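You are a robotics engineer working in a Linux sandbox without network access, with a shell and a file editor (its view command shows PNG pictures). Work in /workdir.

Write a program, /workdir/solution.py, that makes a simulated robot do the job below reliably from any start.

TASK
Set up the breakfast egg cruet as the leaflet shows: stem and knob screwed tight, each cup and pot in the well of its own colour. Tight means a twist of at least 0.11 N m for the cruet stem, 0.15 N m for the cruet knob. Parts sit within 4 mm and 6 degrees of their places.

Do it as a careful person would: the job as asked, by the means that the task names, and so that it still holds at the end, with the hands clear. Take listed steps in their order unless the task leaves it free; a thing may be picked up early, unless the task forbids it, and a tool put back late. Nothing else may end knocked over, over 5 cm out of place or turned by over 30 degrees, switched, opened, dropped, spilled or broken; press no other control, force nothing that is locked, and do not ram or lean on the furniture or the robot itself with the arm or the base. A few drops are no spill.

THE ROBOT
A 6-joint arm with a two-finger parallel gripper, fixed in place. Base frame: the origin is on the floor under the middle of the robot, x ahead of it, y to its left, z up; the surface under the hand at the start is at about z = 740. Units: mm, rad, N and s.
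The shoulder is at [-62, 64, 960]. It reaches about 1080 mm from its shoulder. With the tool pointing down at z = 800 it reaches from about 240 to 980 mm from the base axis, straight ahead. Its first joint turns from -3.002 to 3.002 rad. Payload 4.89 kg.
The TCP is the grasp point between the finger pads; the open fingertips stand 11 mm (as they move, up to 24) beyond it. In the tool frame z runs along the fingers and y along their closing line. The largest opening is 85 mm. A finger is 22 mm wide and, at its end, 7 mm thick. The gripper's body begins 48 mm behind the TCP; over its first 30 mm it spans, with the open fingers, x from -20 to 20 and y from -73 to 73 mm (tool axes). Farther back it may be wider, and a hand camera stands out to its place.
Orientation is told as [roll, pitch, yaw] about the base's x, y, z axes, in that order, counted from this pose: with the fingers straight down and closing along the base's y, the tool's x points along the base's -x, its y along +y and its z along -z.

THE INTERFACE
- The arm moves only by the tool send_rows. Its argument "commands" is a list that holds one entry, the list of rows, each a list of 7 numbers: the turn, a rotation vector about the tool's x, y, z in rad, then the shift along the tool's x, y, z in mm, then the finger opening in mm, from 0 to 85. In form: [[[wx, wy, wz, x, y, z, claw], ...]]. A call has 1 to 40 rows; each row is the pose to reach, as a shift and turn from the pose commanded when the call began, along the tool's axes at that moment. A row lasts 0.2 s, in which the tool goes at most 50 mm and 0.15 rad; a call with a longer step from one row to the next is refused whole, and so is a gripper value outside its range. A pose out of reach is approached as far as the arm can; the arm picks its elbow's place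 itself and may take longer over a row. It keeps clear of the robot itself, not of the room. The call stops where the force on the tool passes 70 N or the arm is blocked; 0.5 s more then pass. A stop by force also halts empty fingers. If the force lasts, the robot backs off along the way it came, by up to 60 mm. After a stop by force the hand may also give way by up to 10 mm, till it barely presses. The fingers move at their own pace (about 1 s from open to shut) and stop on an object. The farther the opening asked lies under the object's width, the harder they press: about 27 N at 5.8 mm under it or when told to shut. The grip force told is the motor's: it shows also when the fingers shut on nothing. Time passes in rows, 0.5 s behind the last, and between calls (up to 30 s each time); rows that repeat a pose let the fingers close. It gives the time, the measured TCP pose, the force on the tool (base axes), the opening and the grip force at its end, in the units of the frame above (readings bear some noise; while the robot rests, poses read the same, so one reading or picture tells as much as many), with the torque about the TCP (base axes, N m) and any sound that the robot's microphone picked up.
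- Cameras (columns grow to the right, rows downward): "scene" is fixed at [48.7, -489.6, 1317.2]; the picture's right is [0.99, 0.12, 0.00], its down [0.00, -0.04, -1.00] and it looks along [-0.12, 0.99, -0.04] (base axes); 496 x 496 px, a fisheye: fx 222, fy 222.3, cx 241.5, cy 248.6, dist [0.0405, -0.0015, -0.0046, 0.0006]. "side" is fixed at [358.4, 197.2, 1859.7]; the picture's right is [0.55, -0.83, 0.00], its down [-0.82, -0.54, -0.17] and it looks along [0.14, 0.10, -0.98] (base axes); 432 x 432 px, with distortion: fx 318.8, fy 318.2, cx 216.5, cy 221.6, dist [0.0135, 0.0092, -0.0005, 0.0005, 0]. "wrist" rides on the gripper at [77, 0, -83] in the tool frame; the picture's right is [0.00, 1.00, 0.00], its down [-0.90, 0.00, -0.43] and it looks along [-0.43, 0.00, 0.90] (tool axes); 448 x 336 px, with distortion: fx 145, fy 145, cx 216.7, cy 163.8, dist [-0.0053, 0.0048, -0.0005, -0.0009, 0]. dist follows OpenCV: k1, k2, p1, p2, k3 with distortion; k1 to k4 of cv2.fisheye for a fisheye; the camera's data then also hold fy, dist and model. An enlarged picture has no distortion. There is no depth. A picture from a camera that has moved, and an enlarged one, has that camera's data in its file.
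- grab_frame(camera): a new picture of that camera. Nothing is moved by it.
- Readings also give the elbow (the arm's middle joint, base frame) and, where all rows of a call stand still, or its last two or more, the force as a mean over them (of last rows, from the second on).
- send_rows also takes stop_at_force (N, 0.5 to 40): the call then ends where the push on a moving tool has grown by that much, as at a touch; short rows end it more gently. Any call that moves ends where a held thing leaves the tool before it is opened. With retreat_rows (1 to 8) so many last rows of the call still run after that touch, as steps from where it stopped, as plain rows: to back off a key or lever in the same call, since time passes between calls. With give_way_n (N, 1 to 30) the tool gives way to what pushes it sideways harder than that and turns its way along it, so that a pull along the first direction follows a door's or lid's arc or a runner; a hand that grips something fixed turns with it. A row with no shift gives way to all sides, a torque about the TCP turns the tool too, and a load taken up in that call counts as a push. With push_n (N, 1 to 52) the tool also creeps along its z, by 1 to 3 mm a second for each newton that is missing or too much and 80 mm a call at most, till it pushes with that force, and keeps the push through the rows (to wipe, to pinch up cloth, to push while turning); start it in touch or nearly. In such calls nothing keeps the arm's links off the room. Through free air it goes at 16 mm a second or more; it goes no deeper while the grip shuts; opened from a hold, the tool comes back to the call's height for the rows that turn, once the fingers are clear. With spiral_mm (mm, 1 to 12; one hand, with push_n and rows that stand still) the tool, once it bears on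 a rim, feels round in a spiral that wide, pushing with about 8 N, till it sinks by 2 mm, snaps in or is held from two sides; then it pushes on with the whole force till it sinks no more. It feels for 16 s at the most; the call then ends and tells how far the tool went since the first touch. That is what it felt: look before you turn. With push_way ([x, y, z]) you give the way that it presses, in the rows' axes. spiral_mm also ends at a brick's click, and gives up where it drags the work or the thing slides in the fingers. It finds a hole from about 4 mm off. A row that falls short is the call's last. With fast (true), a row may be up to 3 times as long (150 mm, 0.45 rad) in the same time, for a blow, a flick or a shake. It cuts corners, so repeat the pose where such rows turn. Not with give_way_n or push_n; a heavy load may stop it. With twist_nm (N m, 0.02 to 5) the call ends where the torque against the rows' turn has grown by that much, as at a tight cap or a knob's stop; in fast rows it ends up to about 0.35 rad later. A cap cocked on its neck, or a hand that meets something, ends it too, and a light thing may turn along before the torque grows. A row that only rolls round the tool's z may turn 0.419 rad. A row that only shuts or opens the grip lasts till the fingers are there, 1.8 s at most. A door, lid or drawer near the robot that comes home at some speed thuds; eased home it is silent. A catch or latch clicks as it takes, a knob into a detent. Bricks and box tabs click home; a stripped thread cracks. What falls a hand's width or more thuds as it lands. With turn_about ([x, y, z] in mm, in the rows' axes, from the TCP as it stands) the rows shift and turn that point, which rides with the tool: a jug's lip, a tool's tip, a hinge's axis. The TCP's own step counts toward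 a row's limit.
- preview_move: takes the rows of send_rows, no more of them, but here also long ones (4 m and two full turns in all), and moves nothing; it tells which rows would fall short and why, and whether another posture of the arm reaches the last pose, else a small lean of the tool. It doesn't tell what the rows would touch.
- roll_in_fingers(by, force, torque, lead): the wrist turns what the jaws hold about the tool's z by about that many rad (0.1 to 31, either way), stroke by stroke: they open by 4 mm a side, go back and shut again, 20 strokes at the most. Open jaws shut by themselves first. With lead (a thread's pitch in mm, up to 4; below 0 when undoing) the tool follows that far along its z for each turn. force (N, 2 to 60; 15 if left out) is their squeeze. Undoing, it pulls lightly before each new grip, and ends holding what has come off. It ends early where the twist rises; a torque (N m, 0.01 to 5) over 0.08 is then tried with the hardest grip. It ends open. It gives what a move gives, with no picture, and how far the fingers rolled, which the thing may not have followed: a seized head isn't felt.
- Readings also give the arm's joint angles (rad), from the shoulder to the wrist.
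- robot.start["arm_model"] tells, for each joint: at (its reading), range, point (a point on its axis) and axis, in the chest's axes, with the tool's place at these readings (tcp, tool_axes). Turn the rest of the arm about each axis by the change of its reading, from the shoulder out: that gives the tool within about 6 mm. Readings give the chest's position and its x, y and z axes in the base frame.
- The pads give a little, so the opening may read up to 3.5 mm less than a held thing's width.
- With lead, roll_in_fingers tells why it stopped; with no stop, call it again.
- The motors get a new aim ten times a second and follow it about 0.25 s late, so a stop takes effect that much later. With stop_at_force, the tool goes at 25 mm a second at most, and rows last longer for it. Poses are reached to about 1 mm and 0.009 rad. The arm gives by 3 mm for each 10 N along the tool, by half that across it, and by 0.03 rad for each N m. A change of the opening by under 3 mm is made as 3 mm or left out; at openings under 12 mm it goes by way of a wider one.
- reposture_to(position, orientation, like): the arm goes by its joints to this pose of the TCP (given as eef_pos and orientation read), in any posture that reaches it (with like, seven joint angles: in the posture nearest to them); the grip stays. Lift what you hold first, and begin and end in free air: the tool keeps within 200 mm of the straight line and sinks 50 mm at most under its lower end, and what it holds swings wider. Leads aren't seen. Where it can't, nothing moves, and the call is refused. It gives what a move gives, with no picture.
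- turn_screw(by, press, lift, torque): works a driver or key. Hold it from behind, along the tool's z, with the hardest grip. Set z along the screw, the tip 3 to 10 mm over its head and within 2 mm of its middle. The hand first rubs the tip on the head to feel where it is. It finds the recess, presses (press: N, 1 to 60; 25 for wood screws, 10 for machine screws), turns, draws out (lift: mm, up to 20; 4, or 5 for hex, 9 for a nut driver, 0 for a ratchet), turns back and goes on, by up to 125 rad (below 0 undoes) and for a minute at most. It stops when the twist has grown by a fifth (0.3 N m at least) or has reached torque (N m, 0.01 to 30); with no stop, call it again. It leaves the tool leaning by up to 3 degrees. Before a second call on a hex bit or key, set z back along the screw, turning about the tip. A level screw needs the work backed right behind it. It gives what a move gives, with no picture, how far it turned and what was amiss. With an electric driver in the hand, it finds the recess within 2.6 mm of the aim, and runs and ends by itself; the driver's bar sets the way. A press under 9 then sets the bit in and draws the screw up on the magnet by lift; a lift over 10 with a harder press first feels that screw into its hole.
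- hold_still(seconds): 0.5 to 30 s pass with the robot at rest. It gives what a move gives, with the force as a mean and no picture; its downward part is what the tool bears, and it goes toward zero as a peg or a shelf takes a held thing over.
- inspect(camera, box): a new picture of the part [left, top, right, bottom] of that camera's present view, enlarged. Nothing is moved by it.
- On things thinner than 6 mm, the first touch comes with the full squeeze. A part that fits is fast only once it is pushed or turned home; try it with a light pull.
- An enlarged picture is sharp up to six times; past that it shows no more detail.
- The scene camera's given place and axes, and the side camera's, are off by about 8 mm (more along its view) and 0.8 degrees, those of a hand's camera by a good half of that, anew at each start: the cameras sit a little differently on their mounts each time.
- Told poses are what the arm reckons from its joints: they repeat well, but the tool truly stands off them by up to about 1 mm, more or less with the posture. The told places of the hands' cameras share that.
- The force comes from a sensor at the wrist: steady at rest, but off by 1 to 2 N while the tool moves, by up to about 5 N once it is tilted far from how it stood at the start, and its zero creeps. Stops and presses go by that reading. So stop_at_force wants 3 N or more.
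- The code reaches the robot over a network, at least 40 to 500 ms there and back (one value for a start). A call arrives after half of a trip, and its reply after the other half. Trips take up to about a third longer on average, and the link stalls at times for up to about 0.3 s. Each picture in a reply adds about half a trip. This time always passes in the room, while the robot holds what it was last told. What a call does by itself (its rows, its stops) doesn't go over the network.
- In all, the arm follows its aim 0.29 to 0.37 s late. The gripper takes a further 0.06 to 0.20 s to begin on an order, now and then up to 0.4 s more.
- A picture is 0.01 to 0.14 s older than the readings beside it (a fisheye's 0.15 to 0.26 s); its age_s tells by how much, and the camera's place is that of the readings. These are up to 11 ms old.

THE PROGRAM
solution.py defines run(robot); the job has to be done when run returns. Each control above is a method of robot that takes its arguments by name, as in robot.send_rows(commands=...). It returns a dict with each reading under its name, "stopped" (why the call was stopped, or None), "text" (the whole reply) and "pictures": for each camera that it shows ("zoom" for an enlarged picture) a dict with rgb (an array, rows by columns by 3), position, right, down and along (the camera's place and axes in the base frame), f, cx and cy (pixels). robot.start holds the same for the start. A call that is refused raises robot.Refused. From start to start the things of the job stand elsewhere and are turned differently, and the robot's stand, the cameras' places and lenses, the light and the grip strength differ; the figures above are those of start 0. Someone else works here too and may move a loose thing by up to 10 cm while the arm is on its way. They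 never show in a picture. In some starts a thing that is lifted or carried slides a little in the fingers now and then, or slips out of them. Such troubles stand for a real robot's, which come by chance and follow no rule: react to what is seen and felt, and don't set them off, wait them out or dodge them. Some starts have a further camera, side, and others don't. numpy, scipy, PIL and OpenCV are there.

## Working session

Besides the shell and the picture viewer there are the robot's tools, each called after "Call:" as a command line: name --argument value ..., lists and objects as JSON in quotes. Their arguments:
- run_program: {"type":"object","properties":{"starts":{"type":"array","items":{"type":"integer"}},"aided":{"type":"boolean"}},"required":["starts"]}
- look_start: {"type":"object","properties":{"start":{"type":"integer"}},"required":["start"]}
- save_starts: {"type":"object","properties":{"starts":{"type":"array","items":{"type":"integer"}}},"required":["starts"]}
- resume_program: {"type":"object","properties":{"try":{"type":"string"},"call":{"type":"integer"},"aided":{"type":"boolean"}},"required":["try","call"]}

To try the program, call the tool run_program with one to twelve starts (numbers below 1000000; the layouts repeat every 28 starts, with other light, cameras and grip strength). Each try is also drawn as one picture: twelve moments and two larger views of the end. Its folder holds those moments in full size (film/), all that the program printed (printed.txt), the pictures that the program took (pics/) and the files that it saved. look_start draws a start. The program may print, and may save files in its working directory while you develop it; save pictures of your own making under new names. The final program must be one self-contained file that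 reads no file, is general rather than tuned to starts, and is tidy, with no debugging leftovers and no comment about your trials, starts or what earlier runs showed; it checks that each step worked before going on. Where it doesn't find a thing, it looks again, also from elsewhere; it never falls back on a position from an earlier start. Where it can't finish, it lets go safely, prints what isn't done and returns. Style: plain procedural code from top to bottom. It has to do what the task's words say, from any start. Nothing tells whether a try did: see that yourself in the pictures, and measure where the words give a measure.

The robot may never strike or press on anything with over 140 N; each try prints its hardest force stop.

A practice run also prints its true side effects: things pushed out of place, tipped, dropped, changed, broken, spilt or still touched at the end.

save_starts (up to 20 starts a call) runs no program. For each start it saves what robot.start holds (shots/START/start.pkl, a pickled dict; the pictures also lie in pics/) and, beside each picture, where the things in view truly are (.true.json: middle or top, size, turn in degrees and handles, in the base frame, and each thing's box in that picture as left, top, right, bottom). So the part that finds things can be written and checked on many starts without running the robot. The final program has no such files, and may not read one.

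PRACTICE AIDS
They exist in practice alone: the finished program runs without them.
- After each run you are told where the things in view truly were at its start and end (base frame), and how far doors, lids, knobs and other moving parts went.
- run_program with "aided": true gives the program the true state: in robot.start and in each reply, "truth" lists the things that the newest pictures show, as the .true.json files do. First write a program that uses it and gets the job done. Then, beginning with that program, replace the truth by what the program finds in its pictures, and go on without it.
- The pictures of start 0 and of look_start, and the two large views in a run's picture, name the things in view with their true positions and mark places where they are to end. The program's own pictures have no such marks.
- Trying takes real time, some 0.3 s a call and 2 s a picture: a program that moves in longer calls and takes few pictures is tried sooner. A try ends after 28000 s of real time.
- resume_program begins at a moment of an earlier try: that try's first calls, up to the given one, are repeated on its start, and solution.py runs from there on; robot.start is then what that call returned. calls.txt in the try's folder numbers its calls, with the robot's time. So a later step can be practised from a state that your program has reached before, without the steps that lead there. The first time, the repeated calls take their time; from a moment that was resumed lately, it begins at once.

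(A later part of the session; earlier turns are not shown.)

```bash
cd /workdir && cat src/e_task.py
```

```text
# ---------------------------------------------------------------- where parts belong

def assign_seats(job):
    """Gives each part the thing that it rests on, and its place on that."""
    stem, ring = job.parts[:2]
    cups = [part for part in job.parts if part.kind == "cup"]
    for part in job.parts:
        if part.kind == "stem":
            part.support, part.seat = job.base, (0, 0, DECK)
        elif part.kind == "ring":
            part.support, part.seat = stem, (0, 0, 90)
        elif part.kind == "knob":
            part.support, part.seat = ring, (0, 0, 20)
        elif part.kind in ("cup", "pot"):
            part.support, part.seat = job.base, (*job.wells[part.colour], WELL_FLOOR)
        elif part.kind == "egg":
            part.support, part.seat = cups.pop(), (0, 0, 26.5)
        else:
            part.support, part.seat = ring, None


def assign_holes(job):
    """Shares out the ring's holes so that the hand can bring each spoon to its own."""
    spoons, seats = [part for part in job.parts if part.kind == "spoon"], [(*hole, -62) for hole in RING_HOLES]
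    merit = np.zeros((4, 4))
    for (i, spoon), (k, seat) in product(enumerate(spoons), enumerate(seats)):
        spoon.seat = seat
        merit[i, k] = max(-99, rate_grips(job, spoon)[1].max())
    for spoon, k in zip(spoons, max(permutations(range(4)), key=lambda order: merit[range(4), order].sum())):
        spoon.seat = seats[k]


def site_of(job, part):
    """The part as it is to stand in the end: square with the base, a spoon with its hollow side outward."""
    place, axes = on(part.support, *part.seat), job.base.axes
    if part.kind == "spoon":
        quarters = np.round(bearing((place - part.support.place) @ axes) / (np.pi / 2))
        axes = turn((quarters + 1) * np.pi / 2 * UP) @ axes
    return thing_at(part.kind, place, axes)


def free_site(job, part):
    """An empty spot among the things, where the hand can take the part from straight above."""
    hull = cv2.convexHull(np.float32([thing.place[:2] for thing in job.things] + job.footprints))
    places = table_places(job.base.place, 300, 15)
    places = places[[cv2.pointPolygonTest(hull, tuple(place[:2]), False) > 0 for place in places]]
    places = places[np.abs(span(places, SHOULDER) - 640) < 200]
    for margin in range(110, 20, -10):
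        spots = vacant(places, others(job, part), margin)
        if len(spots):
            return thing_at(part.kind, spots[span(spots, job.pose[:3]).argmin()])
    raise Stuck("there is no free spot on the table")


def others(job, thing):
    return [other for other in job.things if other is not thing]


def title(part):
    return f"{part.colour} {part.kind}" if part.kind in ("cup", "pot") else part.kind


# ---------------------------------------------------------------- planning grips

def round_yaws(site, first, step):
    """Yaws all round from the first, wound so that the wrist can take them at the site."""
    middle = bearing(site.place - SHOULDER) - np.arcsin(134 / span(site.place, SHOULDER))
    return middle + wrap(first + np.arange(0, YAWS, step) * 2 * np.pi / YAWS - middle)


def grips_at(site):
    """The poses, by lean and yaw, that hold a part which stands at the site."""
    height, width = GRIPS[site.kind]
    yaw, lean = np.meshgrid(round_yaws(site, bearing(site.axes[:, 1]), 1), LEANS)
    poses = np.dstack([np.zeros(yaw.shape + (3,)), yaw, lean])
    pad = np.dstack([np.clip(20 * lean, -7, 7), 0 * lean, 0 * lean + fingertip(width) - 5])
    return shifted(poses, on(site, 0, 0, height) - (tool_axes(poses) @ pad[..., None])[..., 0])


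def merits(job, poses, opening, spare, lift):
    """How good the poses are to come to and to rise from: mostly the room (mm) round the hand."""
    flat = poses.reshape(-1, 5)
    stops = [flat, backed(flat, 35), backed(flat, 75), shifted(flat, lift * UP)]
    possible = np.all([posture(stop).possible for stop in stops], axis=0)
    room = np.min([clearance(job, stop[possible], opening, spare) for stop in stops], axis=0)
    merit = np.full(len(flat), -np.inf)
    merit[possible] = np.minimum(room, 9) + 5 * np.minimum(room - 2, 0)
    return (merit - np.maximum(7 * flat[:, 4], -12 * flat[:, 4]) - 0.2 * np.abs(posture(flat).wound)).reshape(poses.shape[:-1])


def rate_grips(job, part):
    """The poses to take the part in, and how good each is for taking it and for putting it into its seat."""
    width, grips = GRIPS[part.kind][1], grips_at(part)
    merit = merits(job, grips, width + 18, [part], 85 if part.kind == "spoon" else 25)
    if part.kind == "spoon":
        merit[:, np.arange(YAWS) % (YAWS // 2) != YAWS // 4] = -np.inf
        merit[LEANS < 0] -= 6
    merit[np.abs(LEANS) > MOST_LEAN.get(part.kind, 1)] -= 4
    if part.kind not in THREADED:
        step = YAW_STEPS.get(part.kind, 1)
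        spare = [part] + [part.support] * (part.kind == "egg")
        entry, rest = SEATS[part.kind]
        later = merits(job, shifted(grips_at(site_of(job, part)), rest * UP), width + 10, spare, entry + 12)
        merit += np.tile(later.reshape(len(LEANS), -1, step).max(1), YAWS // step)
    return grips.reshape(-1, 5), merit.ravel()


def best_pose(job, poses, merit, stay):
    """The pose of most merit; once the hand is there, small gains are not worth a turn."""
    merit = merit - stay * np.minimum(1.5, 20 * np.abs(poses[:, 3:] - job.pose[3:]).sum(1))
    note("best", merit.max(), poses[merit.argmax()])
    if merit.max() < -25:
        raise Stuck("the hand has no room there")
    return poses[merit.argmax()]


def upright_lean(job):
    """The hand's lean at which the held part stands upright."""
    return np.arctan2(-job.hold.axes[0, 2], -job.hold.axes[2, 2])


def carrying_poses(job, place, yaws, lean):
    """The poses, one for each yaw, that have the held part's foot at the place."""
    poses = np.c_[np.zeros((len(yaws), 3)), yaws, np.full(len(yaws), lean)]
    return shifted(poses, place - tool_axes(poses) @ job.hold.place)


def plan_seating(job, site, seating, stay):
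    """The best pose that has the held part upright at the site."""
    part, lean = job.held, upright_lean(job)
    twist = bearing(tool_axes(np.r_[0, 0, 0, 0, lean]) @ job.hold.axes[:, 0])
    if seating and part.kind in YAW_STEPS:
        yaws = round_yaws(site, bearing(site.axes[:, 0]) - twist, YAW_STEPS[part.kind])
    else:
        yaws = round_yaws(site, job.pose[3], 1)
    poses = carrying_poses(job, site.place, yaws, lean)
    entry, rest = SEATS[part.kind] if seating else (0, 0)
    merit = merits(job, shifted(poses, rest * UP), GRIPS[part.kind][1] + 10, [part.support] * (part.kind == "egg"), entry + 12)
    if seating and part.kind in THREADED:
        merit -= 2 * posture(poses).wound
    return best_pose(job, poses, merit, stay)


# ---------------------------------------------------------------- looking closely

def portrait(job, part, margin):
    """An enlarged picture of a part."""
    radii, heights = np.array(PROFILES[part.kind]).T
    return close_up(job, [part.place, on(part, 0, 0, 116 if part.kind == "spoon" else heights.max())], radii.max() + margin)


def fit_holes(job, view, ring, turns):
    """The ring, turned and shifted so that its four holes and its rim lie on the edges."""
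    holes = search([view], "holes", ring.place[None], [spin @ ring.axes for spin in turns], 1.5)
    return refine([view], holes, [1, 1, 0.3, 0, 0, 0.04], others(job, ring), reach=2.0)


def confirm(job, part):
    """Looks at a standing part and takes over its exact place; False if it is not there."""
    if part.kind == "spoon":
        return check_board(job, job.rack)
    view = portrait(job, part, 14)
    found = search([view], part.kind, grid(part.place, 9, 1), [part.axes], 1.5)
    found = refine([view], found, [2, 2, 0.3, 0, 0, 0], others(job, part))
    found.tint = colour_of([view], found)
    note("confirm", title(part), found, found.place - part.place, found.tint, view=view, thing=found)
    if found.score < 0.4:
        return False
    if part.kind == "ring":
        found.axes = fit_holes(job, view, Record(**{**vars(part), "place": found.place}), yaws(-0.78, 0.8, 0.03)).axes
    part.place, part.axes = found.place, found.axes
    rivals = [other for other in job.parts if other.kind == part.kind and not other.done]
    if part.kind in ("cup", "pot"):
        owner = max(rivals, key=lambda other: likeness(found, other) + 0.01 * (other is part))
        if owner is not part:
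            part.place, owner.place = owner.place, part.place
    return True


def hand_frame(job):
    """The tool's axes as they would be without its lean."""
    return tool_axes(np.r_[0, 0, 0, job.pose[3], 0])


def check_hold(job):
    """Measures whether the held part has slid down between the pads, and how a spoon hangs."""
    part, frame = job.held, hand_frame(job)
    if part.kind == "spoon" and job.pose[4] < -0.04:
        return  # The camera looks along the spoon, whose bowl then hides its handle.
    view = portrait(job, part, 16)
    spread = np.array([1, 1, 0, 0.015, 0.02, 0] if part.kind == "spoon" else [0, 0.3, 0, 0, 0, 0])
    fits = [refine([view], part, spread, frame=frame, reach=2.5)]
    for slide in (0, 3, 6, 9, 12):
        fits.append(refine([view], thing_at(part.kind, part.place - slide * UP, part.axes), spread + [0, 0, 1.5, 0, 0, 0], frame=frame, reach=2.5))
        fits[-1].score -= 0.06 + 0.003 * slide
    found = max(fits, key=lambda fit: fit.score)
    note("hold", title(part), job.gap, *[f"{f.score:.2f} {np.round((f.place - part.place) @ frame, 1)}" for f in (fits[0], max(fits[1:], key=lambda fit: fit.score))], "SLID" * (found is not fits[0]), view=view, thing=found)
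    take_hold(job, part, found)


def take_hold(job, part, seen):
    job.held, part.place, part.axes, part.stand = part, seen.place, seen.axes, None
    job.hold = Record(place=(seen.place - job.pose[:3]) @ job.axes, axes=job.axes.T @ seen.axes)


def move_along(job, thing, seen):
    """Takes over a thing's newly seen place, for it and for all that stands on it."""
    spin = seen.axes @ thing.axes.T
    for part in job.parts:
        if part is not job.held and part.stand is thing:
            move_along(job, part, thing_at(part.kind, seen.place + spin @ (part.place - thing.place), spin @ part.axes))
    thing.place, thing.axes = seen.place, seen.axes


def check_board(job, board):
    """Measures where the base or the rack is now; False if it is not where it was."""
    view = look(job, (40, 0, 400, 270))
    found = refine([view], board, [1.5, 1.5, 0, 0, 0, 0.01], job.things)
    note("board", found, found.place - board.place, view=view, thing=found)
    if found.score > 0.45:
        move_along(job, board, found)
    return found.score > 0.45


def check_support(job, part):
    """Measures where the held part's seat is now; False if it is not where it was."""
    support = part.support
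    if part.kind not in ("egg", "spoon"):
        return check_board(job, job.base)
    if support.kind == "ring":
        view = portrait(job, support, 4)
        found = fit_holes(job, view, support, yaws(-0.06, 0.07, 0.02))
    else:
        view = portrait(job, support, 8)
        found = refine([view], support, [1.5, 1.5, 0.2, 0, 0, 0], others(job, support))
    note("support", title(support), found, found.place - support.place, view=view, thing=found)
    if found.score < 0.3:
        return False
    move_along(job, support, found)
    return True


def viewpoints(job, place, count):
    """Pictures of a place on the table from several sides."""
    views, azimuth = [], bearing(place - SHOULDER)
    for side in np.linspace(-1.1, 1.1, count):
        poses = np.array([within_reach(np.r_[(place + 30 * heading(azimuth + side))[:2], height, azimuth + side, 0], inward)
                          for height, inward in ((980, 0), (1030, 40), (1080, 80), (1150, 150))])
        travel(job, poses[np.argmax(np.minimum(clearance(job, poses, job.opening, loaded=True), 40))])
        views.append(close_up(job, [place], 130))
        note("viewpoint", place, view=views[-1], thing=job.base)
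    return views


def relocate(job, part):
    """Finds a part that is not where it was: close by first, then anywhere on the table."""
    set_opening(job, 85)
    part.place = np.r_[part.place[:2], TABLE]
    if (part.score or part.lost) and not identify(job, viewpoints(job, part.place, 3), [part], table_places(part.place, 150, 2.5)):
        return
    for twist in (0.0, 0.2):
        views = overview(job, twist)
        for board in job.things:
            if board.kind in ("leaflet", "rack"):
                mask(views, board)
        if not identify(job, views, [part], table_places(job.base.place, 750, 3)):
            return
    raise Stuck(f"the {title(part)} was not found")


# ---------------------------------------------------------------- picking and placing

def near(job, pose, shift, angle):
    return np.linalg.norm(job.pose[:3] - pose[:3]) < shift and np.abs(job.pose[3:] - pose[3:]).max() < angle


def withdraw(job):
    follow(job, [*line(job.pose, backed(job.pose, 75)), backed(job.pose, 75), backed(job.pose, 75)])


def pick(job, part):
    """Takes the part and lifts it clear; False if it has to be tried again."""
    if part.lost or all(thing is not part for thing in job.things):
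        relocate(job, part)
        part.lost = False
    job.opening = GRIPS[part.kind][1] + 18.0
    grip = best_pose(job, *rate_grips(job, part), False)
    for _ in range(4):
        travel(job, backed(grip, 75))
        if not confirm(job, part):
            if part.kind == "spoon":
                raise Stuck("the rack was not found")
            relocate(job, part)
            return False
        grip = best_pose(job, *rate_grips(job, part), True)
        if near(job, backed(grip, 75), 15, 0.2):
            break
    else:
        return False
    follow(job, [*line(job.pose, backed(grip, 45)), backed(grip, 45)])
    settle(job, backed(grip, 45))
    if feel(job, grip, 5.0):
        note("touched on the way", title(part), job.pose - grip, job.stopped)
        withdraw(job)
        return False
    settle(job, grip)
    set_opening(job, 0)
    take_hold(job, part, thing_at(part.kind, part.place - job.axes[:, 1] * ((part.place - job.pose[:3]) @ job.axes[:, 1]), part.axes))
    note("closed", title(part), job.gap, job.pose - grip, job.force)
    if abs(job.gap - GRIPS[part.kind][1]) > 3:
        job.held = None
        set_opening(job, min(85, max(job.gap, GRIPS[part.kind][1]) + 18))
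        withdraw(job)
        return False
    if part.kind != "spoon":
        view = portrait(job, part, 10)
        found = refine([view], part, [1.5, 0.2, 0, 0, 0, 0], frame=hand_frame(job), reach=3.5)
        note("taken", title(part), found, (found.place - part.place) @ hand_frame(job), view=view, thing=found)
        take_hold(job, part, found)
    lifted = shifted(job.pose, (85 if part.kind == "spoon" else 25) * UP)
    follow(job, line(job.pose, lifted, 12.0))
    return holding(job)


def lower(job, pose, entry, rest):
    """Lowers the held part along its axis until it touches or is down; returns how high over the pose it then is."""
    axis = job.held.axes[:, 2] if job.held.kind == "spoon" else UP
    marks = [(entry - 3, 1.3), (rest + 3, 4.0)] * (entry > rest + 10) + [(rest - 10 * (job.held.kind != "spoon"), 1.3)]
    for height, step in marks:
        if feel(job, shifted(pose, entry * UP + (height - entry) * axis), step):
            break
    return job.pose[2] - pose[2]


def bring(job, part, spot=None):
    """Carries the held part into its seat, or to a spot on the table; True once it rests there."""
    entry, rest = (0, 0) if spot else SEATS[part.kind]
    pose, misses = plan_seating(job, spot or site_of(job, part), not spot, False), 0
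    for _ in range(9):
        above = shifted(pose, (entry + (4 if misses else 12)) * UP)
        travel(job, above)
        if not holding(job):
            return False
        check_hold(job)
        if not spot and not check_support(job, part):
            raise Stuck("the seat was not found")
        if not spot and abs(upright_lean(job)) > MOST_LEAN.get(part.kind, 1):
            return False
        pose = plan_seating(job, spot or site_of(job, part), not spot, True)
        if not near(job, shifted(pose, (job.pose[2] - pose[2]) * UP), 6, 0.06):
            continue
        if misses > 1:
            pose = shifted(pose, 1.5 * heading(2.4 * misses))
        settle(job, shifted(pose, (entry + 4) * UP))
        note("over", title(part), job.pose - shifted(pose, (entry + 4) * UP))
        height = lower(job, pose, entry, rest)
        note("lowered", title(part), height, job.pose - pose, job.force, job.gap)
        if not holding(job):
            return False
        if height < rest + (6 if spot or part.kind == "egg" else min(4, (entry - rest) / 2)):
            return True
        misses += 1
        follow(job, line(job.pose, shifted(job.pose, (pose[2] + entry + 4 - job.pose[2]) * UP), 10.0))
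    return False


def let_go(job):
    """Opens the fingers and draws back; over an egg cup they first rise, or they would drag its rim."""
    if job.held.kind == "egg":
        follow(job, [shifted(job.pose, 2.5 * UP)] * 2)
    set_opening(job, GRIPS[job.held.kind][1] + 10)
    job.held = None
    withdraw(job)


def set_aside(job):
    """Stands the held part on a free spot of the table."""
    if bring(job, job.held, free_site(job, job.held)):
        let_go(job)


# ---------------------------------------------------------------- screwing

def start_thread(job):
    """Gives the held part most of a turn under a light push; True if its thread then holds against a light pull."""
    angles = np.linspace(0, 2.9 - posture(job.pose).wound, 45)
    poses = carrying_poses(job, job.held.place, job.pose[3] - angles, job.pose[4])
    follow(job, shifted(poses, -(0.8 + angles[:, None] / (2 * np.pi)) * UP))
    note("turned", job.force, job.pose, job.stopped)
    start = job.pose
    read(job, job.robot.hold_still(seconds=0.5))
    before = job.force[2]
    caught = feel(job, shifted(start, 5 * UP), 0.8, 4.0)
    note("pulled", caught, before, job.force, job.pose - start)
    settle(job, start)
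    return caught


def tighten(job, part):
    """Turns the part with the full grip until it resists with its twist; False if it did not within a stroke."""
    if posture(job.pose).wound > 1.2:
        follow(job, line(job.pose, job.pose + [0, 0, 0, 2, 0]))
    set_opening(job, 0)
    start = job.pose
    rows = [[0.0, 0.0, 0.03 * k, 0.0, 0.0, 0.0, 0.0] for k in range(1, 41)]
    reply = job.robot.send_rows(commands=[rows], twist_nm=TWIST)
    read(job, reply)
    note("tighten", title(part), job.pose - start, reply["ft_torque"], job.force, job.gap, job.stopped)
    tight = bool(job.stopped) and abs(job.gap - GRIPS[part.kind][1]) < 4
    set_opening(job, GRIPS[part.kind][1] + 10)
    return tight


def screw(job, part):
    """Screws the held part, which rests on its stud, home and tight; False if its thread does not catch."""
    if not start_thread(job):
        return False
    job.held = None
    for _ in range(4):
        read(job, job.robot.roll_in_fingers(by=31, force=15, torque=0.06, lead=1.0))
        note("rolled", title(part), job.pose, job.force, job.stopped)
        if job.stopped:
            break
    job.opening = GRIPS[part.kind][1] + 10.0
    firm = 0
    for _ in range(8):
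        firm = firm + 1 if tighten(job, part) else 0
        if firm == 2:
            withdraw(job)
            return True
    raise Stuck(f"the {part.kind} does not get tight")


# ---------------------------------------------------------------- the job

def seated(job, part):
    """Looks whether the part stands in its seat, and takes over where it is."""
    site = site_of(job, part)
    view = portrait(job, site, 12)
    found = refine([view], thing_at("head", site.place, site.axes) if part.kind == "spoon" else site, [1.5, 1.5, 1.5, 0.03, 0.03, 0], others(job, part))
    note("seated", title(part), found, found.place - site.place, np.degrees(np.arccos(found.axes[2, 2])), view=view, thing=found)
    if part.kind == "cup":
        site = refine([view], site, [1.5, 1.5, 0.2, 0, 0, 0], others(job, part))
    if part.kind == "ring":
        site.axes = fit_holes(job, view, Record(**{**vars(part), "place": site.place}), yaws(-0.78, 0.8, 0.03)).axes
        note("ring yaw", np.degrees(wrap(bearing(site.axes[:, 0]) - bearing(job.base.axes[:, 0]), np.pi / 2)))
    part.place, part.axes, part.stand = site.place, site.axes, part.support
    return True


def install(job, part):
    """Puts one part into its seat, trying again from wherever it ends up."""
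    for _ in range(6):
        if not job.held and not pick(job, part):
            continue
        if abs(upright_lean(job)) > MOST_LEAN.get(part.kind, 1) or not bring(job, part):
            if job.held:
                set_aside(job)
            continue
        if part.kind not in THREADED:
            let_go(job)
        elif not screw(job, part):
            follow(job, line(job.pose, shifted(job.pose, 20 * UP), 10.0))
            continue
        part.done = seated(job, part)
        if part.done:
            return
    raise Stuck(f"the {title(part)} does not get into its place")


def run(robot):
    parts = [Record(**vars(thing_at(kind, SHOULDER)), colour=colour, lost=False, stand=None) for kind, colour in PARTS + [("spoon", "white")] * 4]
    job = Record(robot=robot, parts=parts, things=[], wells={}, held=None, opening=85.0, correction=np.zeros(6))
    read(job, robot.start)
    job.lens = lens_of(job, robot.start["pictures"]["wrist"])
    survey(job)
    note("things", *job.things)
    job.footprints = [thing.place[:2] for thing in job.things]
    assign_seats(job)
    for part in parts:
        if part.support is job.base or part.support.done:
            if part.seat is None:
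                assign_holes(job)
            try:
                install(job, part)
            except Stuck as trouble:
                print(trouble)
                note("STUCK", trouble)
                if job.held:
                    set_aside(job)
    travel(job, within_reach(np.r_[job.pose[:2], 1100, job.pose[3], 0], 150))
    missing = [title(part) for part in parts if not part.done]
    print("Not done: " + ", ".join(missing) if missing else "The cruet is set up.")
```

```bash
cd /workdir && ls && cat build.py && cat devtail.py 2>/dev/null || cat src/devtail.py; cat edit.py; cat dev_drop.py; cat lg.sh; cat score.py; cat vw.py; cat vw2.py; cat dv.py
```

```text
__pycache__
build.py
c0.npy
calib_dev.py
dev_drop.py
dev_preview.py
dev_survey.py
dev_twist.py
devlib.py
devtail.py
dv.py
edit.py
eggs.py
ev.py
lg.sh
pics
rect.py
runs
score.py
sheet.py
shots
slides.py
solution.py
src
src_014
start0
t1.py
t10.py
t11.py
t12.py
t13.py
t14.py
t15.py
t16.py
t17.py
t2.py
t3.py
t4.py
t5.py
t6.py
t7.py
t8.py
t9.py
truth.py
v
vw.py
vw2.py
import glob,sys,re
src=''.join(open(f).read() for f in sorted(glob.glob('/workdir/src/*.py')))
if sys.argv[1:2]==['final']:
    src=''.join(l for l in src.splitlines(True) if not l.lstrip().startswith('note('))
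else:
    src+=open('/workdir/devtail.py').read()
    for f in sys.argv[1:]: src+=open(f).read()
compile(src,'solution.py','exec')
open('/workdir/solution.py','w').write(src)
print(len(src.splitlines()),'lines')


# ================================================================ development wrapper
import pickle as _pickle, time as _time, traceback as _tb, os as _os
np.set_printoptions(suppress=True, linewidth=250, precision=2)
_S = Record(calls=0, t=0.0, truth={}, log=None, k=0, job=None, t0=_time.time())


def _fmt(a):
    if isinstance(a, Record) and hasattr(a, "kind"):
        return "<%s %s yaw %.1f s %.2f>" % (a.kind, np.round(a.place, 1), np.degrees(bearing(a.axes[:, 0])), a.score)
    if isinstance(a, (float, np.floating)):
        return "%.2f" % a
    return str(a)[:160]


def _true_near(thing):
    word = {"holes": "ring"}.get(thing.kind, thing.kind)
    T = [t for t in _S.now if t["name"].endswith(word)]
    if not T or word not in PROFILES and word != "base":
        return ""
    half = {"base": 15, "spoon": 58, "cup": 23, "ring": 10, "egg": 27.7}.get(word) or max(h for r, h in PROFILES[word]) / 2
    mid = on(thing, 0, 0, half)
    t = min(T, key=lambda t: np.linalg.norm(mid - t["centre"]))
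    return "| true-seen %s tilt %s yaw %s" % (np.round(t["centre"] - mid, 1), t.get("tilt"), t.get("yaw"))


def note(*args, view=None, thing=None):
    extra = ""
    if view is not None:
        _S.k += 1
        v = dict(vars(view)); v["rgb"] = cv2.imencode(".png", view.rgb)[1]; v["free"] = cv2.imencode(".png", view.free)[1]
        job = _S.job
        _pickle.dump((_S.k, args[:2], v, {k: getattr(thing, k) for k in ("kind", "place", "axes", "score")},
                      [{k: getattr(t, k) for k in ("kind", "place", "axes")} for t in job.things], job.pose, job.gap, _S.now), _S.views)
        _S.views.flush()
        extra = "#%d %s" % (_S.k, _true_near(thing))
    print("c%d t%.0f" % (_S.calls, _S.t), *map(_fmt, args), extra, file=_S.log, flush=True)


class _Proxy:
    def __init__(self, robot):
        self._robot, self.start, self.Refused = robot, robot.start, robot.Refused

    def __getattr__(self, name):
        def call(**kw):
            reply = getattr(self._robot, name)(**kw)
            _S.calls += 1
            _S.t = reply.get("time_s", _S.t)
            _S.now = reply.get("truth") or []
            if isinstance(_S.now, dict):
                _S.now = _S.now.get("things", [])
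            text = reply.get("text", "")
            odd = [l for l in text.split("\n") if any(w in l for w in ("sound", "heard", "out of reach", "slip", "thud", "crack", "blocked")) or "stopped" in l and not any(w in l for w in ("torque", "as was asked"))]
            if odd:
                note("!!", name, *odd)
            print(_S.calls, name, {k: (v if k != "commands" else (len(v[0]), np.round(v[0][-1], 2).tolist())) for k, v in kw.items()},
                  "->", text.replace("\n", " | ")[:900], file=_S.full, flush=True)
            if _S.now:
                print(_S.calls, [(t["name"], t["centre"], t.get("tilt"), t.get("yaw")) for t in _S.now], file=_S.truths, flush=True)
            return reply
        return call


_run, _read = run, read


def read(job, reply):
    _S.job = job
    _read(job, reply)


def run(robot):
    _S.log, _S.full, _S.truths, _S.views, _S.now = open("log.txt", "w"), open("full.txt", "w"), open("truths.txt", "w"), open("views.pkl", "wb"), []
    try:
        _run(_Proxy(robot))
    except Exception:
        print(_tb.format_exc(), file=_S.log, flush=True)
        print(_tb.format_exc()[-300:])
    note("end; real seconds", _time.time() - _S.t0, "cpu", _time.process_time())
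def sub(f,*pairs):
    f='/workdir/src/'+{'a':'a_head','b':'b_vision','c':'c_arm','d':'d_scene','e':'e_task'}[f]+'.py'
    s=open(f).read()
    for a,b in pairs:
        assert s.count(a)==1,(a,s.count(a))
        s=s.replace(a,b)
    open(f,'w').write(s)
def redo(f,name,text):
    """replaces a whole function"""
    import re
    f='/workdir/src/'+{'a':'a_head','b':'b_vision','c':'c_arm','d':'d_scene','e':'e_task'}[f]+'.py'
    s=open(f).read()
    m=re.search(r'^def '+name+r'\(.*?(?=^\S|\Z)',s,re.S|re.M); assert m,name
    tail=m.group(0)[len(m.group(0).rstrip('\n')):]
    s=s[:m.start()]+(text.strip('\n')+tail if text else '')+s[m.end():]
    open(f,'w').write(s)


def _truth(word, near_to):
    T = [t for t in _S.now if t["name"].endswith(word)]
    if not T:
        return None
    t = min(T, key=lambda t: np.linalg.norm(np.array(t["centre"]) - near_to))
    return t["centre"], t.get("tilt"), t.get("yaw")


def _run(robot):
    parts = [Record(**vars(thing_at(kind, SHOULDER)), colour=colour, lost=False, stand=None) for kind, colour in PARTS + [("spoon", "white")] * 4]
    job = Record(robot=robot, parts=parts, things=[], wells={}, held=None, opening=85.0, correction=np.zeros(6))
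    read(job, robot.start)
    job.lens = lens_of(job, robot.start["pictures"]["wrist"])
    survey(job)
    note("things", *job.things)
    job.footprints = [thing.place[:2] for thing in job.things]
    assign_seats(job)
    rng = np.random.default_rng(int(abs(job.base.place[0]) * 100))
    egg = parts[9]
    install(job, egg.support)
    GRIPS["egg"], SEATS["egg"] = (20, 42), (12, 4)
    if pick(job, egg) and bring(job, egg):
        for rise in (2.5, 2.5, 4, 2.5, 6):
            start = job.pose
            follow(job, [shifted(job.pose, rise * UP)] * 2)
            set_opening(job, 52)
            read(job, robot.hold_still(seconds=1.0))
            look(job)
            t = _truth("egg", egg.place + 28 * UP)
            note("EGG", rise, start[2], t)
            if t and t[1] > 4:
                break
            settle(job, shifted(start, 1.0 * UP))
            set_opening(job, 0)
            settle(job, shifted(start, 0 * UP))
        set_opening(job, 52)
        job.held = None
        withdraw(job)
    GRIPS["egg"], SEATS["egg"] = (24, 42), (8, 0)
    for part in [parts[k] for k in rng.permutation([0, 1, 2, 3, 7, 10, 13])][:5]:
        try:
            if part.kind == "spoon":
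                part.seat = (34, 0, -62)
                parts[1].done = True
                saved = parts[1].place
                parts[1].place = on(job.base, 0, 0, 108)
            ok = pick(job, part)
            if part.kind == "spoon":
                parts[1].place = saved
            if not ok:
                continue
            goal = within_reach(np.r_[job.base.place[:2], job.pose[2] + 10, job.pose[3:]])
            goal[2] = max(goal[2], TABLE + 85 + job.pose[2] - part.place[2])
            path = route(job, goal, ())
            k = int(rng.uniform(0.05, 0.8) * len(path))
            if k > 10:
                follow(job, path[:k - 10])
            batch = np.array(path[max(0, k - 10):k + 3])
            rows = np.c_[Rotation.from_matrix(job.axes.T @ tool_axes(batch)).as_rotvec(), (batch[:, :3] - job.pose[:3]) @ job.axes, np.zeros(len(batch))]
            rows[-3:, 6] = job.opening = GRIPS[part.kind][1] + 16.0
            read(job, robot.send_rows(commands=[rows.tolist()]))
            job.held = None
            at = part.place
            read(job, robot.hold_still(seconds=3.0))
            job.things = others(job, part)
            set_opening(job, 85)
            views = viewpoints(job, np.r_[at[:2], TABLE], 3)
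            note("DROP", title(part), at, _truth(part.kind, at))
        except Stuck as trouble:
            note("STUCK", trouble)
#!/bin/bash
# lg.sh run [from-call to-call]
grep -v " best \| things \|as was asked" runs/$1/log.txt | awk -v a=${2:-0} -v b=${3:-9999} '{c=substr($1,2)+0; if (c>=a && c<=b || $1!~/^c[0-9]/) print}' | sed 's/  */ /g; s/\[ /[/g; s/ \]/]/g; s/; the commanded pose.*//; s/| true-seen/|/; s/\.\]/]/g; s/\. / /g; s/-0\b\([] ]\)/0\1/g' | cut -c1-230
"""end errors of aided runs: worst (mm, tilt, yaw) per kind"""
import ast,sys,numpy as np,glob
def wrap(a,p): return (a+p/2)%p-p/2
def score(T):
    b=[t for t in T if t[0]=='cruet base'][0]; a=np.radians(b[3]); R=np.array([[np.cos(a),-np.sin(a),0],[np.sin(a),np.cos(a),0],[0,0,1]])
    W=[(58,-50),(58,50),(-58,50),(-58,-50)]; H=[(34,0),(0,34),(-34,0),(0,-34)]
    P={'ring':[(0,0,103)],'cup':[(*w,18) for w in W],'egg':[(*w,49) for w in W],'pot':[(116,0,25),(-116,0,25)],'spoon':[(*h,89) for h in H]}
    out={}
    for n,c,tilt,yaw in T:
        k=n.split()[-1]
        if k not in P: continue
        q=(np.array(c)-b[1])@R; p=min(P[k],key=lambda p:np.linalg.norm(q-p)); e=np.linalg.norm(q-p)
        y=wrap(yaw-b[3],90) if k=='ring' else wrap(yaw-b[3]-np.degrees(np.arctan2(p[1],p[0]))-90,360) if k=='spoon' else 0
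        out.setdefault(k,[]).append((e,tilt or 0,y))
    bad=any(e>4 or t>6 or abs(y)>6 for v in out.values() for e,t,y in v)
    return ('BAD ' if bad else 'ok  ')+' | '.join('%s%d %.1f t%d'%(k,len(v),max(x[0] for x in v),max(x[1] for x in v))+(' y'+','.join('%d'%round(x[2]) for x in v) if k in('ring','spoon') else '') for k,v in out.items())
if __name__=='__main__':
  for run in sys.argv[1:]:
    for d in sorted(glob.glob(f'/workdir/runs/{run}*')):
        L=open(d+'/truths.txt').readlines()
        if L: print(d.split('/')[-1],score(ast.literal_eval(L[-1].split(' ',1)[1])))
from dv import *
def load(run):
    out={}
    with open(f'/workdir/runs/{run}/views.pkl','rb') as f:
        while True:
            try: k,args,v,t,things,pose,gap,tr=pickle.load(f)
            except Exception: break
            v=Record(**v); v.rgb=cv2.imdecode(v.rgb,-1); v.free=cv2.imdecode(v.free,-1)
            out[k]=Record(k=k,what=args[0],name=args[1],view=v,thing=Record(**t),things=[Record(**x) for x in things],pose=pose,gap=gap,truth=tr)
    return out
if __name__=='__main__':
    ims=[]
    for a in sys.argv[1:]:
        run,ks=a.split(':'); L=load(run)
        for k in ks.split(','):
            r=L[int(k)]; im=draw(r.view,[r.thing],1,flip=True); cv2.putText(im,'%s #%s %s'%(run[4:],k,r.what),(4,14),0,.5,(0,255,255),1); ims.append(im)
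    sheet(ims,'v/a.png',min(4,len(ims)),.85 if len(ims)>3 else 1)
from vw import *
# vw2.py scale cols run:k,k ...  (overlay drawn thin)
sc=float(sys.argv[1]); cols=int(sys.argv[2]); ims=[]
for a in sys.argv[3:]:
    run,ks=a.split(':'); L=load(run)
    for k in ks.split(','):
        r=L[int(k)]; v=r.view
        uv=project(v,visible_outline(v,r.thing,())[0]); c=(uv.min(0)+uv.max(0))/2; h=max(np.ptp(uv,axis=0).max()/2+12,40)
        z=sc/(2*h); M=np.array([[-z,0,sc/2+z*c[0]],[0,-z,sc/2+z*c[1]]])
        im=cv2.warpAffine(v.rgb[...,::-1].copy(),M,(int(sc),int(sc)),flags=cv2.INTER_CUBIC)
        for u in (uv@M[:,:2].T+M[:,2])[::2]: cv2.circle(im,tuple((u*16).astype(int).tolist()),12,(0,255,0),-1,cv2.LINE_AA,4)
        cv2.putText(im,'%s #%s %s'%(run[9:],k,r.what),(4,14),0,.5,(0,255,255),1); ims.append(im)
sheet(ims,'v/a.png',cols,1)
import glob,pickle,json,time,sys
src=''.join(open(f).read() for f in sorted(glob.glob('/workdir/src/*.py')))
def note(*a,**k): pass
exec(compile(src,'solution_src','exec'))
from truth import truth
from sheet import sheet
np.set_printoptions(suppress=True,linewidth=200,precision=2)
def draw(view,things,scale=2,col=(0,255,0),im=None,others=(),flip=False):
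    if im is None: im=cv2.resize(view.rgb[...,::-1],None,fx=scale,fy=scale,interpolation=cv2.INTER_CUBIC)
    for t in things:
        for u in (project(view,visible_outline(view,t,others)[0])+.5)*scale-.5:
            if abs(u).max()<5000: cv2.circle(im,tuple((u*16).astype(int).tolist()),10,col,-1,cv2.LINE_AA,4)
    return im[::-1,::-1].copy() if flip else im
def shots(run): return {n:p for n,p,*_ in pickle.load(open(f'/workdir/runs/{run}/shots.pkl','rb'))}
def views(run,c=np.zeros(6),gap=85):
    return {n:make_view(Record(pose=np.array(pos),axes=Rotation.from_euler('xyz',ori).as_matrix()@np.diag([-1.,1,-1]),gap=gap,correction=c),p) for n,p,pos,ori in pickle.load(open(f'/workdir/runs/{run}/shots.pkl','rb')) if n!='grip'}
def ortho(v,thing,z,half,px=3):
    x,y=np.meshgrid(np.arange(-half[0],half[0],1/px),np.arange(half[1],-half[1],-1/px))
    P=thing.place+np.dstack([x,y,0*x+z])@thing.axes.T
    return sample(v.rgb,project(v,P))[...,::-1].copy()
def survey_run(s): return sorted(glob.glob(f'/workdir/runs/01[012]_start{s}'))[-1].split('/')[-1]
```

```bash
cd /workdir && cat t16.py; echo ------; cat t10.py; echo -----; cat t17.py; ls runs | tail -30; ls start0/pics
```

```text
from vw import *
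cv2.setNumThreads(1)
cases=pickle.load(open('v/drops.pkl','rb'))
HALF={"spoon":58,"cup":23,"ring":10,"egg":27.7,"pot":30}
for i in map(int,sys.argv[2:]):
    run,name,at,rs=cases[i]; kind=name.split()[-1]; t0=time.time()
    part=Record(**vars(thing_at(kind,at)),colour=name.split()[0] if ' ' in name else {'stem':'steel','ring':'wood','knob':'white','egg':'shell','spoon':'white'}[kind])
    job=Record(things=rs[0].things,parts=[t for t in rs[0].things if t.kind in PROFILES]); views=[r.view for r in rs]
    places=grid(np.r_[at[:2],TABLE],190,4)
    offers=[fit_freely(job,views,part,g) for tilt in (0,FALLEN[kind])[kind=='spoon':] for g in guess_poses(views,kind,places,tilt)]
    offers.sort(key=lambda f:-f.score); f=offers[0]
    rival=[o.score for o in offers if np.linalg.norm(middle_of(o)-middle_of(f))>12]
    T=[t for r in rs for t in r.truth if t['name'].endswith(kind)]; e=''
    if T and kind in HALF:
        mid=on(f,0,0,HALF[kind]); t=min(T,key=lambda t:np.linalg.norm(mid-t['centre'])); e='%s tilt %d'%(t['centre']-mid,t['tilt'])
    print(i,name,'%.2f rival %.2f'%(f.score,max(rival+[0])),f.place.round(),'tilt %.0f'%np.degrees(tilt_of(f)),'|',e,'%.0fs'%(time.time()-t0),flush=True)
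    k=int(np.argmax([shows(v,visible_outline(v,f,())[0]).sum() for v in views]))
    im=draw(views[k],[f],1,flip=True); cv2.putText(im,'%d %s %.2f'%(i,name,f.score),(4,24),0,.9,(0,255,255),2); cv2.imwrite(f'v/drop{i}.png',im)
------
from dv import *
import dv
# plans of all grips on the surveyed layouts
for s in map(int,sys.argv[1:]):
    things=[Record(**t) for t in pickle.load(open(f'v/things{s}.pkl','rb'))]; t0=time.time()
    base,leaf,rack,tray=things[:4]
    if rack.axes[:,1]@(rack.place-SHOULDER)<0: rack.axes=turn(np.pi*UP)@rack.axes
    parts=[]; pool=things[4:]
    for k,c in PARTS:
        p=[t for t in pool if t.kind==k and t.colour==c][0]; pool=[t for t in pool if t is not p]; parts.append(p)
    for h in RACK_HOLES:
        p=Record(**vars(thing_at('spoon',on(rack,*h,14),rack.axes)),colour='steel'); parts.append(p); things.append(p)
    job=Record(parts=parts,things=things,base=base,rack=rack,held=None,opening=85,pose=np.r_[base.place[:2],1150,bearing(base.place),0],wells=dict(zip(('red','yellow','green','blue','white','black'),CUP_WELLS+POT_WELLS)),footprints=[t.place[:2] for t in things])
    assign_seats(job); out=[]
    for p in parts:
      if p.seat is None: assign_holes(job)
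      for rep in range(2):
        try:
            job.opening=GRIPS[p.kind][1]+18
            g=best_pose(job,*rate_grips(job,p),False); route(job,backed(g,75),())
            c1=min(clearance(job,np.array([g,backed(g,35),backed(g,75)]),job.opening,[p]))
            job.pose=g; job.axes=tool_axes(g); take_hold(job,p,p); job.opening=0
            def goto(q): job.pose=q; job.axes=tool_axes(q); p.place,p.axes=q[:3]+job.axes@job.hold.place,job.axes@job.hold.axes
            goto(shifted(g,(85 if p.kind=="spoon" else 25)*UP)); job.opening=GRIPS[p.kind][1]
            stage=abs(g[4])>MOST_LEAN.get(p.kind,1)
            site=free_site(job,p) if stage else site_of(job,p)
            q=plan_seating(job,site,not stage,0); q8=shifted(q,8*UP*(p.kind=="spoon")); r=np.array(route(job,shifted(q,((0 if stage else SEATS[p.kind][0])+12)*UP),()))
            c2=min(clearance(job,np.array([q8,backed(q8,35),backed(q8,75)]),job.opening+10,[p.support] if p.kind=='egg' else []))
            goto(q); job.held=None; job.pose=backed(q,75); p.done=not stage
            if p.kind=='stem': p.axes=base.axes
            if abs(g[4])>.3 or min(c1,c2)<7 or stage: out.append('%s %.0f° %.0f/%.0f'%(p.kind,np.degrees(g[4]),c1,c2))
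            if not stage: break
        except Stuck as e: out.append('STUCK %s'%e); job.held=None; st=site_of(job,p); p.place,p.axes=st.place,st.axes; break
    print(s,' | '.join(out),'%.0fs'%(time.time()-t0),flush=True)
-----
from vw import *
import collections
res=collections.defaultdict(list)
for d in sorted(glob.glob('runs/017*')):
    run=d.split('/')[-1]
    for r in load(run).values():
        if r.what!='seated': continue
        k=r.thing.kind; sp=[1.5,1.5,1.5,.03,.03,0]
        t=thing_at(k,r.thing.place,turn(bearing(r.thing.axes[:,0])*UP))
        oth=[o for o in r.things if np.linalg.norm(o.place-t.place)>6]
        row=[]
        for shift in ([0,0,0],[0,0,8],[0,0,-8],[6,0,0],[0,-6,0],[14,14,0]):
            g=thing_at(k,t.place+shift,t.axes); f=refine([r.view],g,sp,oth)
            near_=np.linalg.norm(middle_of(f)-middle_of(g))<3.5 if k!='head' else np.linalg.norm(on(f,0,0,90)-on(g,0,0,90))<3.5
            row.append(f.score*near_)
        res[k].append(row)
for k,v in res.items():
    v=np.array(v); print(k,len(v),'true',np.sort(v[:,0])[[0,1,2,3,4,5,len(v)//2]],'false max',v[:,1:].max(0),'90%',np.percentile(v[:,1:],90,axis=0))
012_start25
012_start26
012_start27
013_start0
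014_start0
014_start22
015_start0
016_start0
017_start29
017_start30
017_start31
017_start33
017_start34
017_start36
017_start38
017_start39
017_start42
017_start45
017_start46
017_start50
018_start0
018_start1
018_start12
018_start13
018_start15
018_start16
018_start3
018_start4
018_start6
018_start9
000_scene.json
000_scene.png
000_side.json
000_side.png
000_wrist.json
000_wrist.png
```

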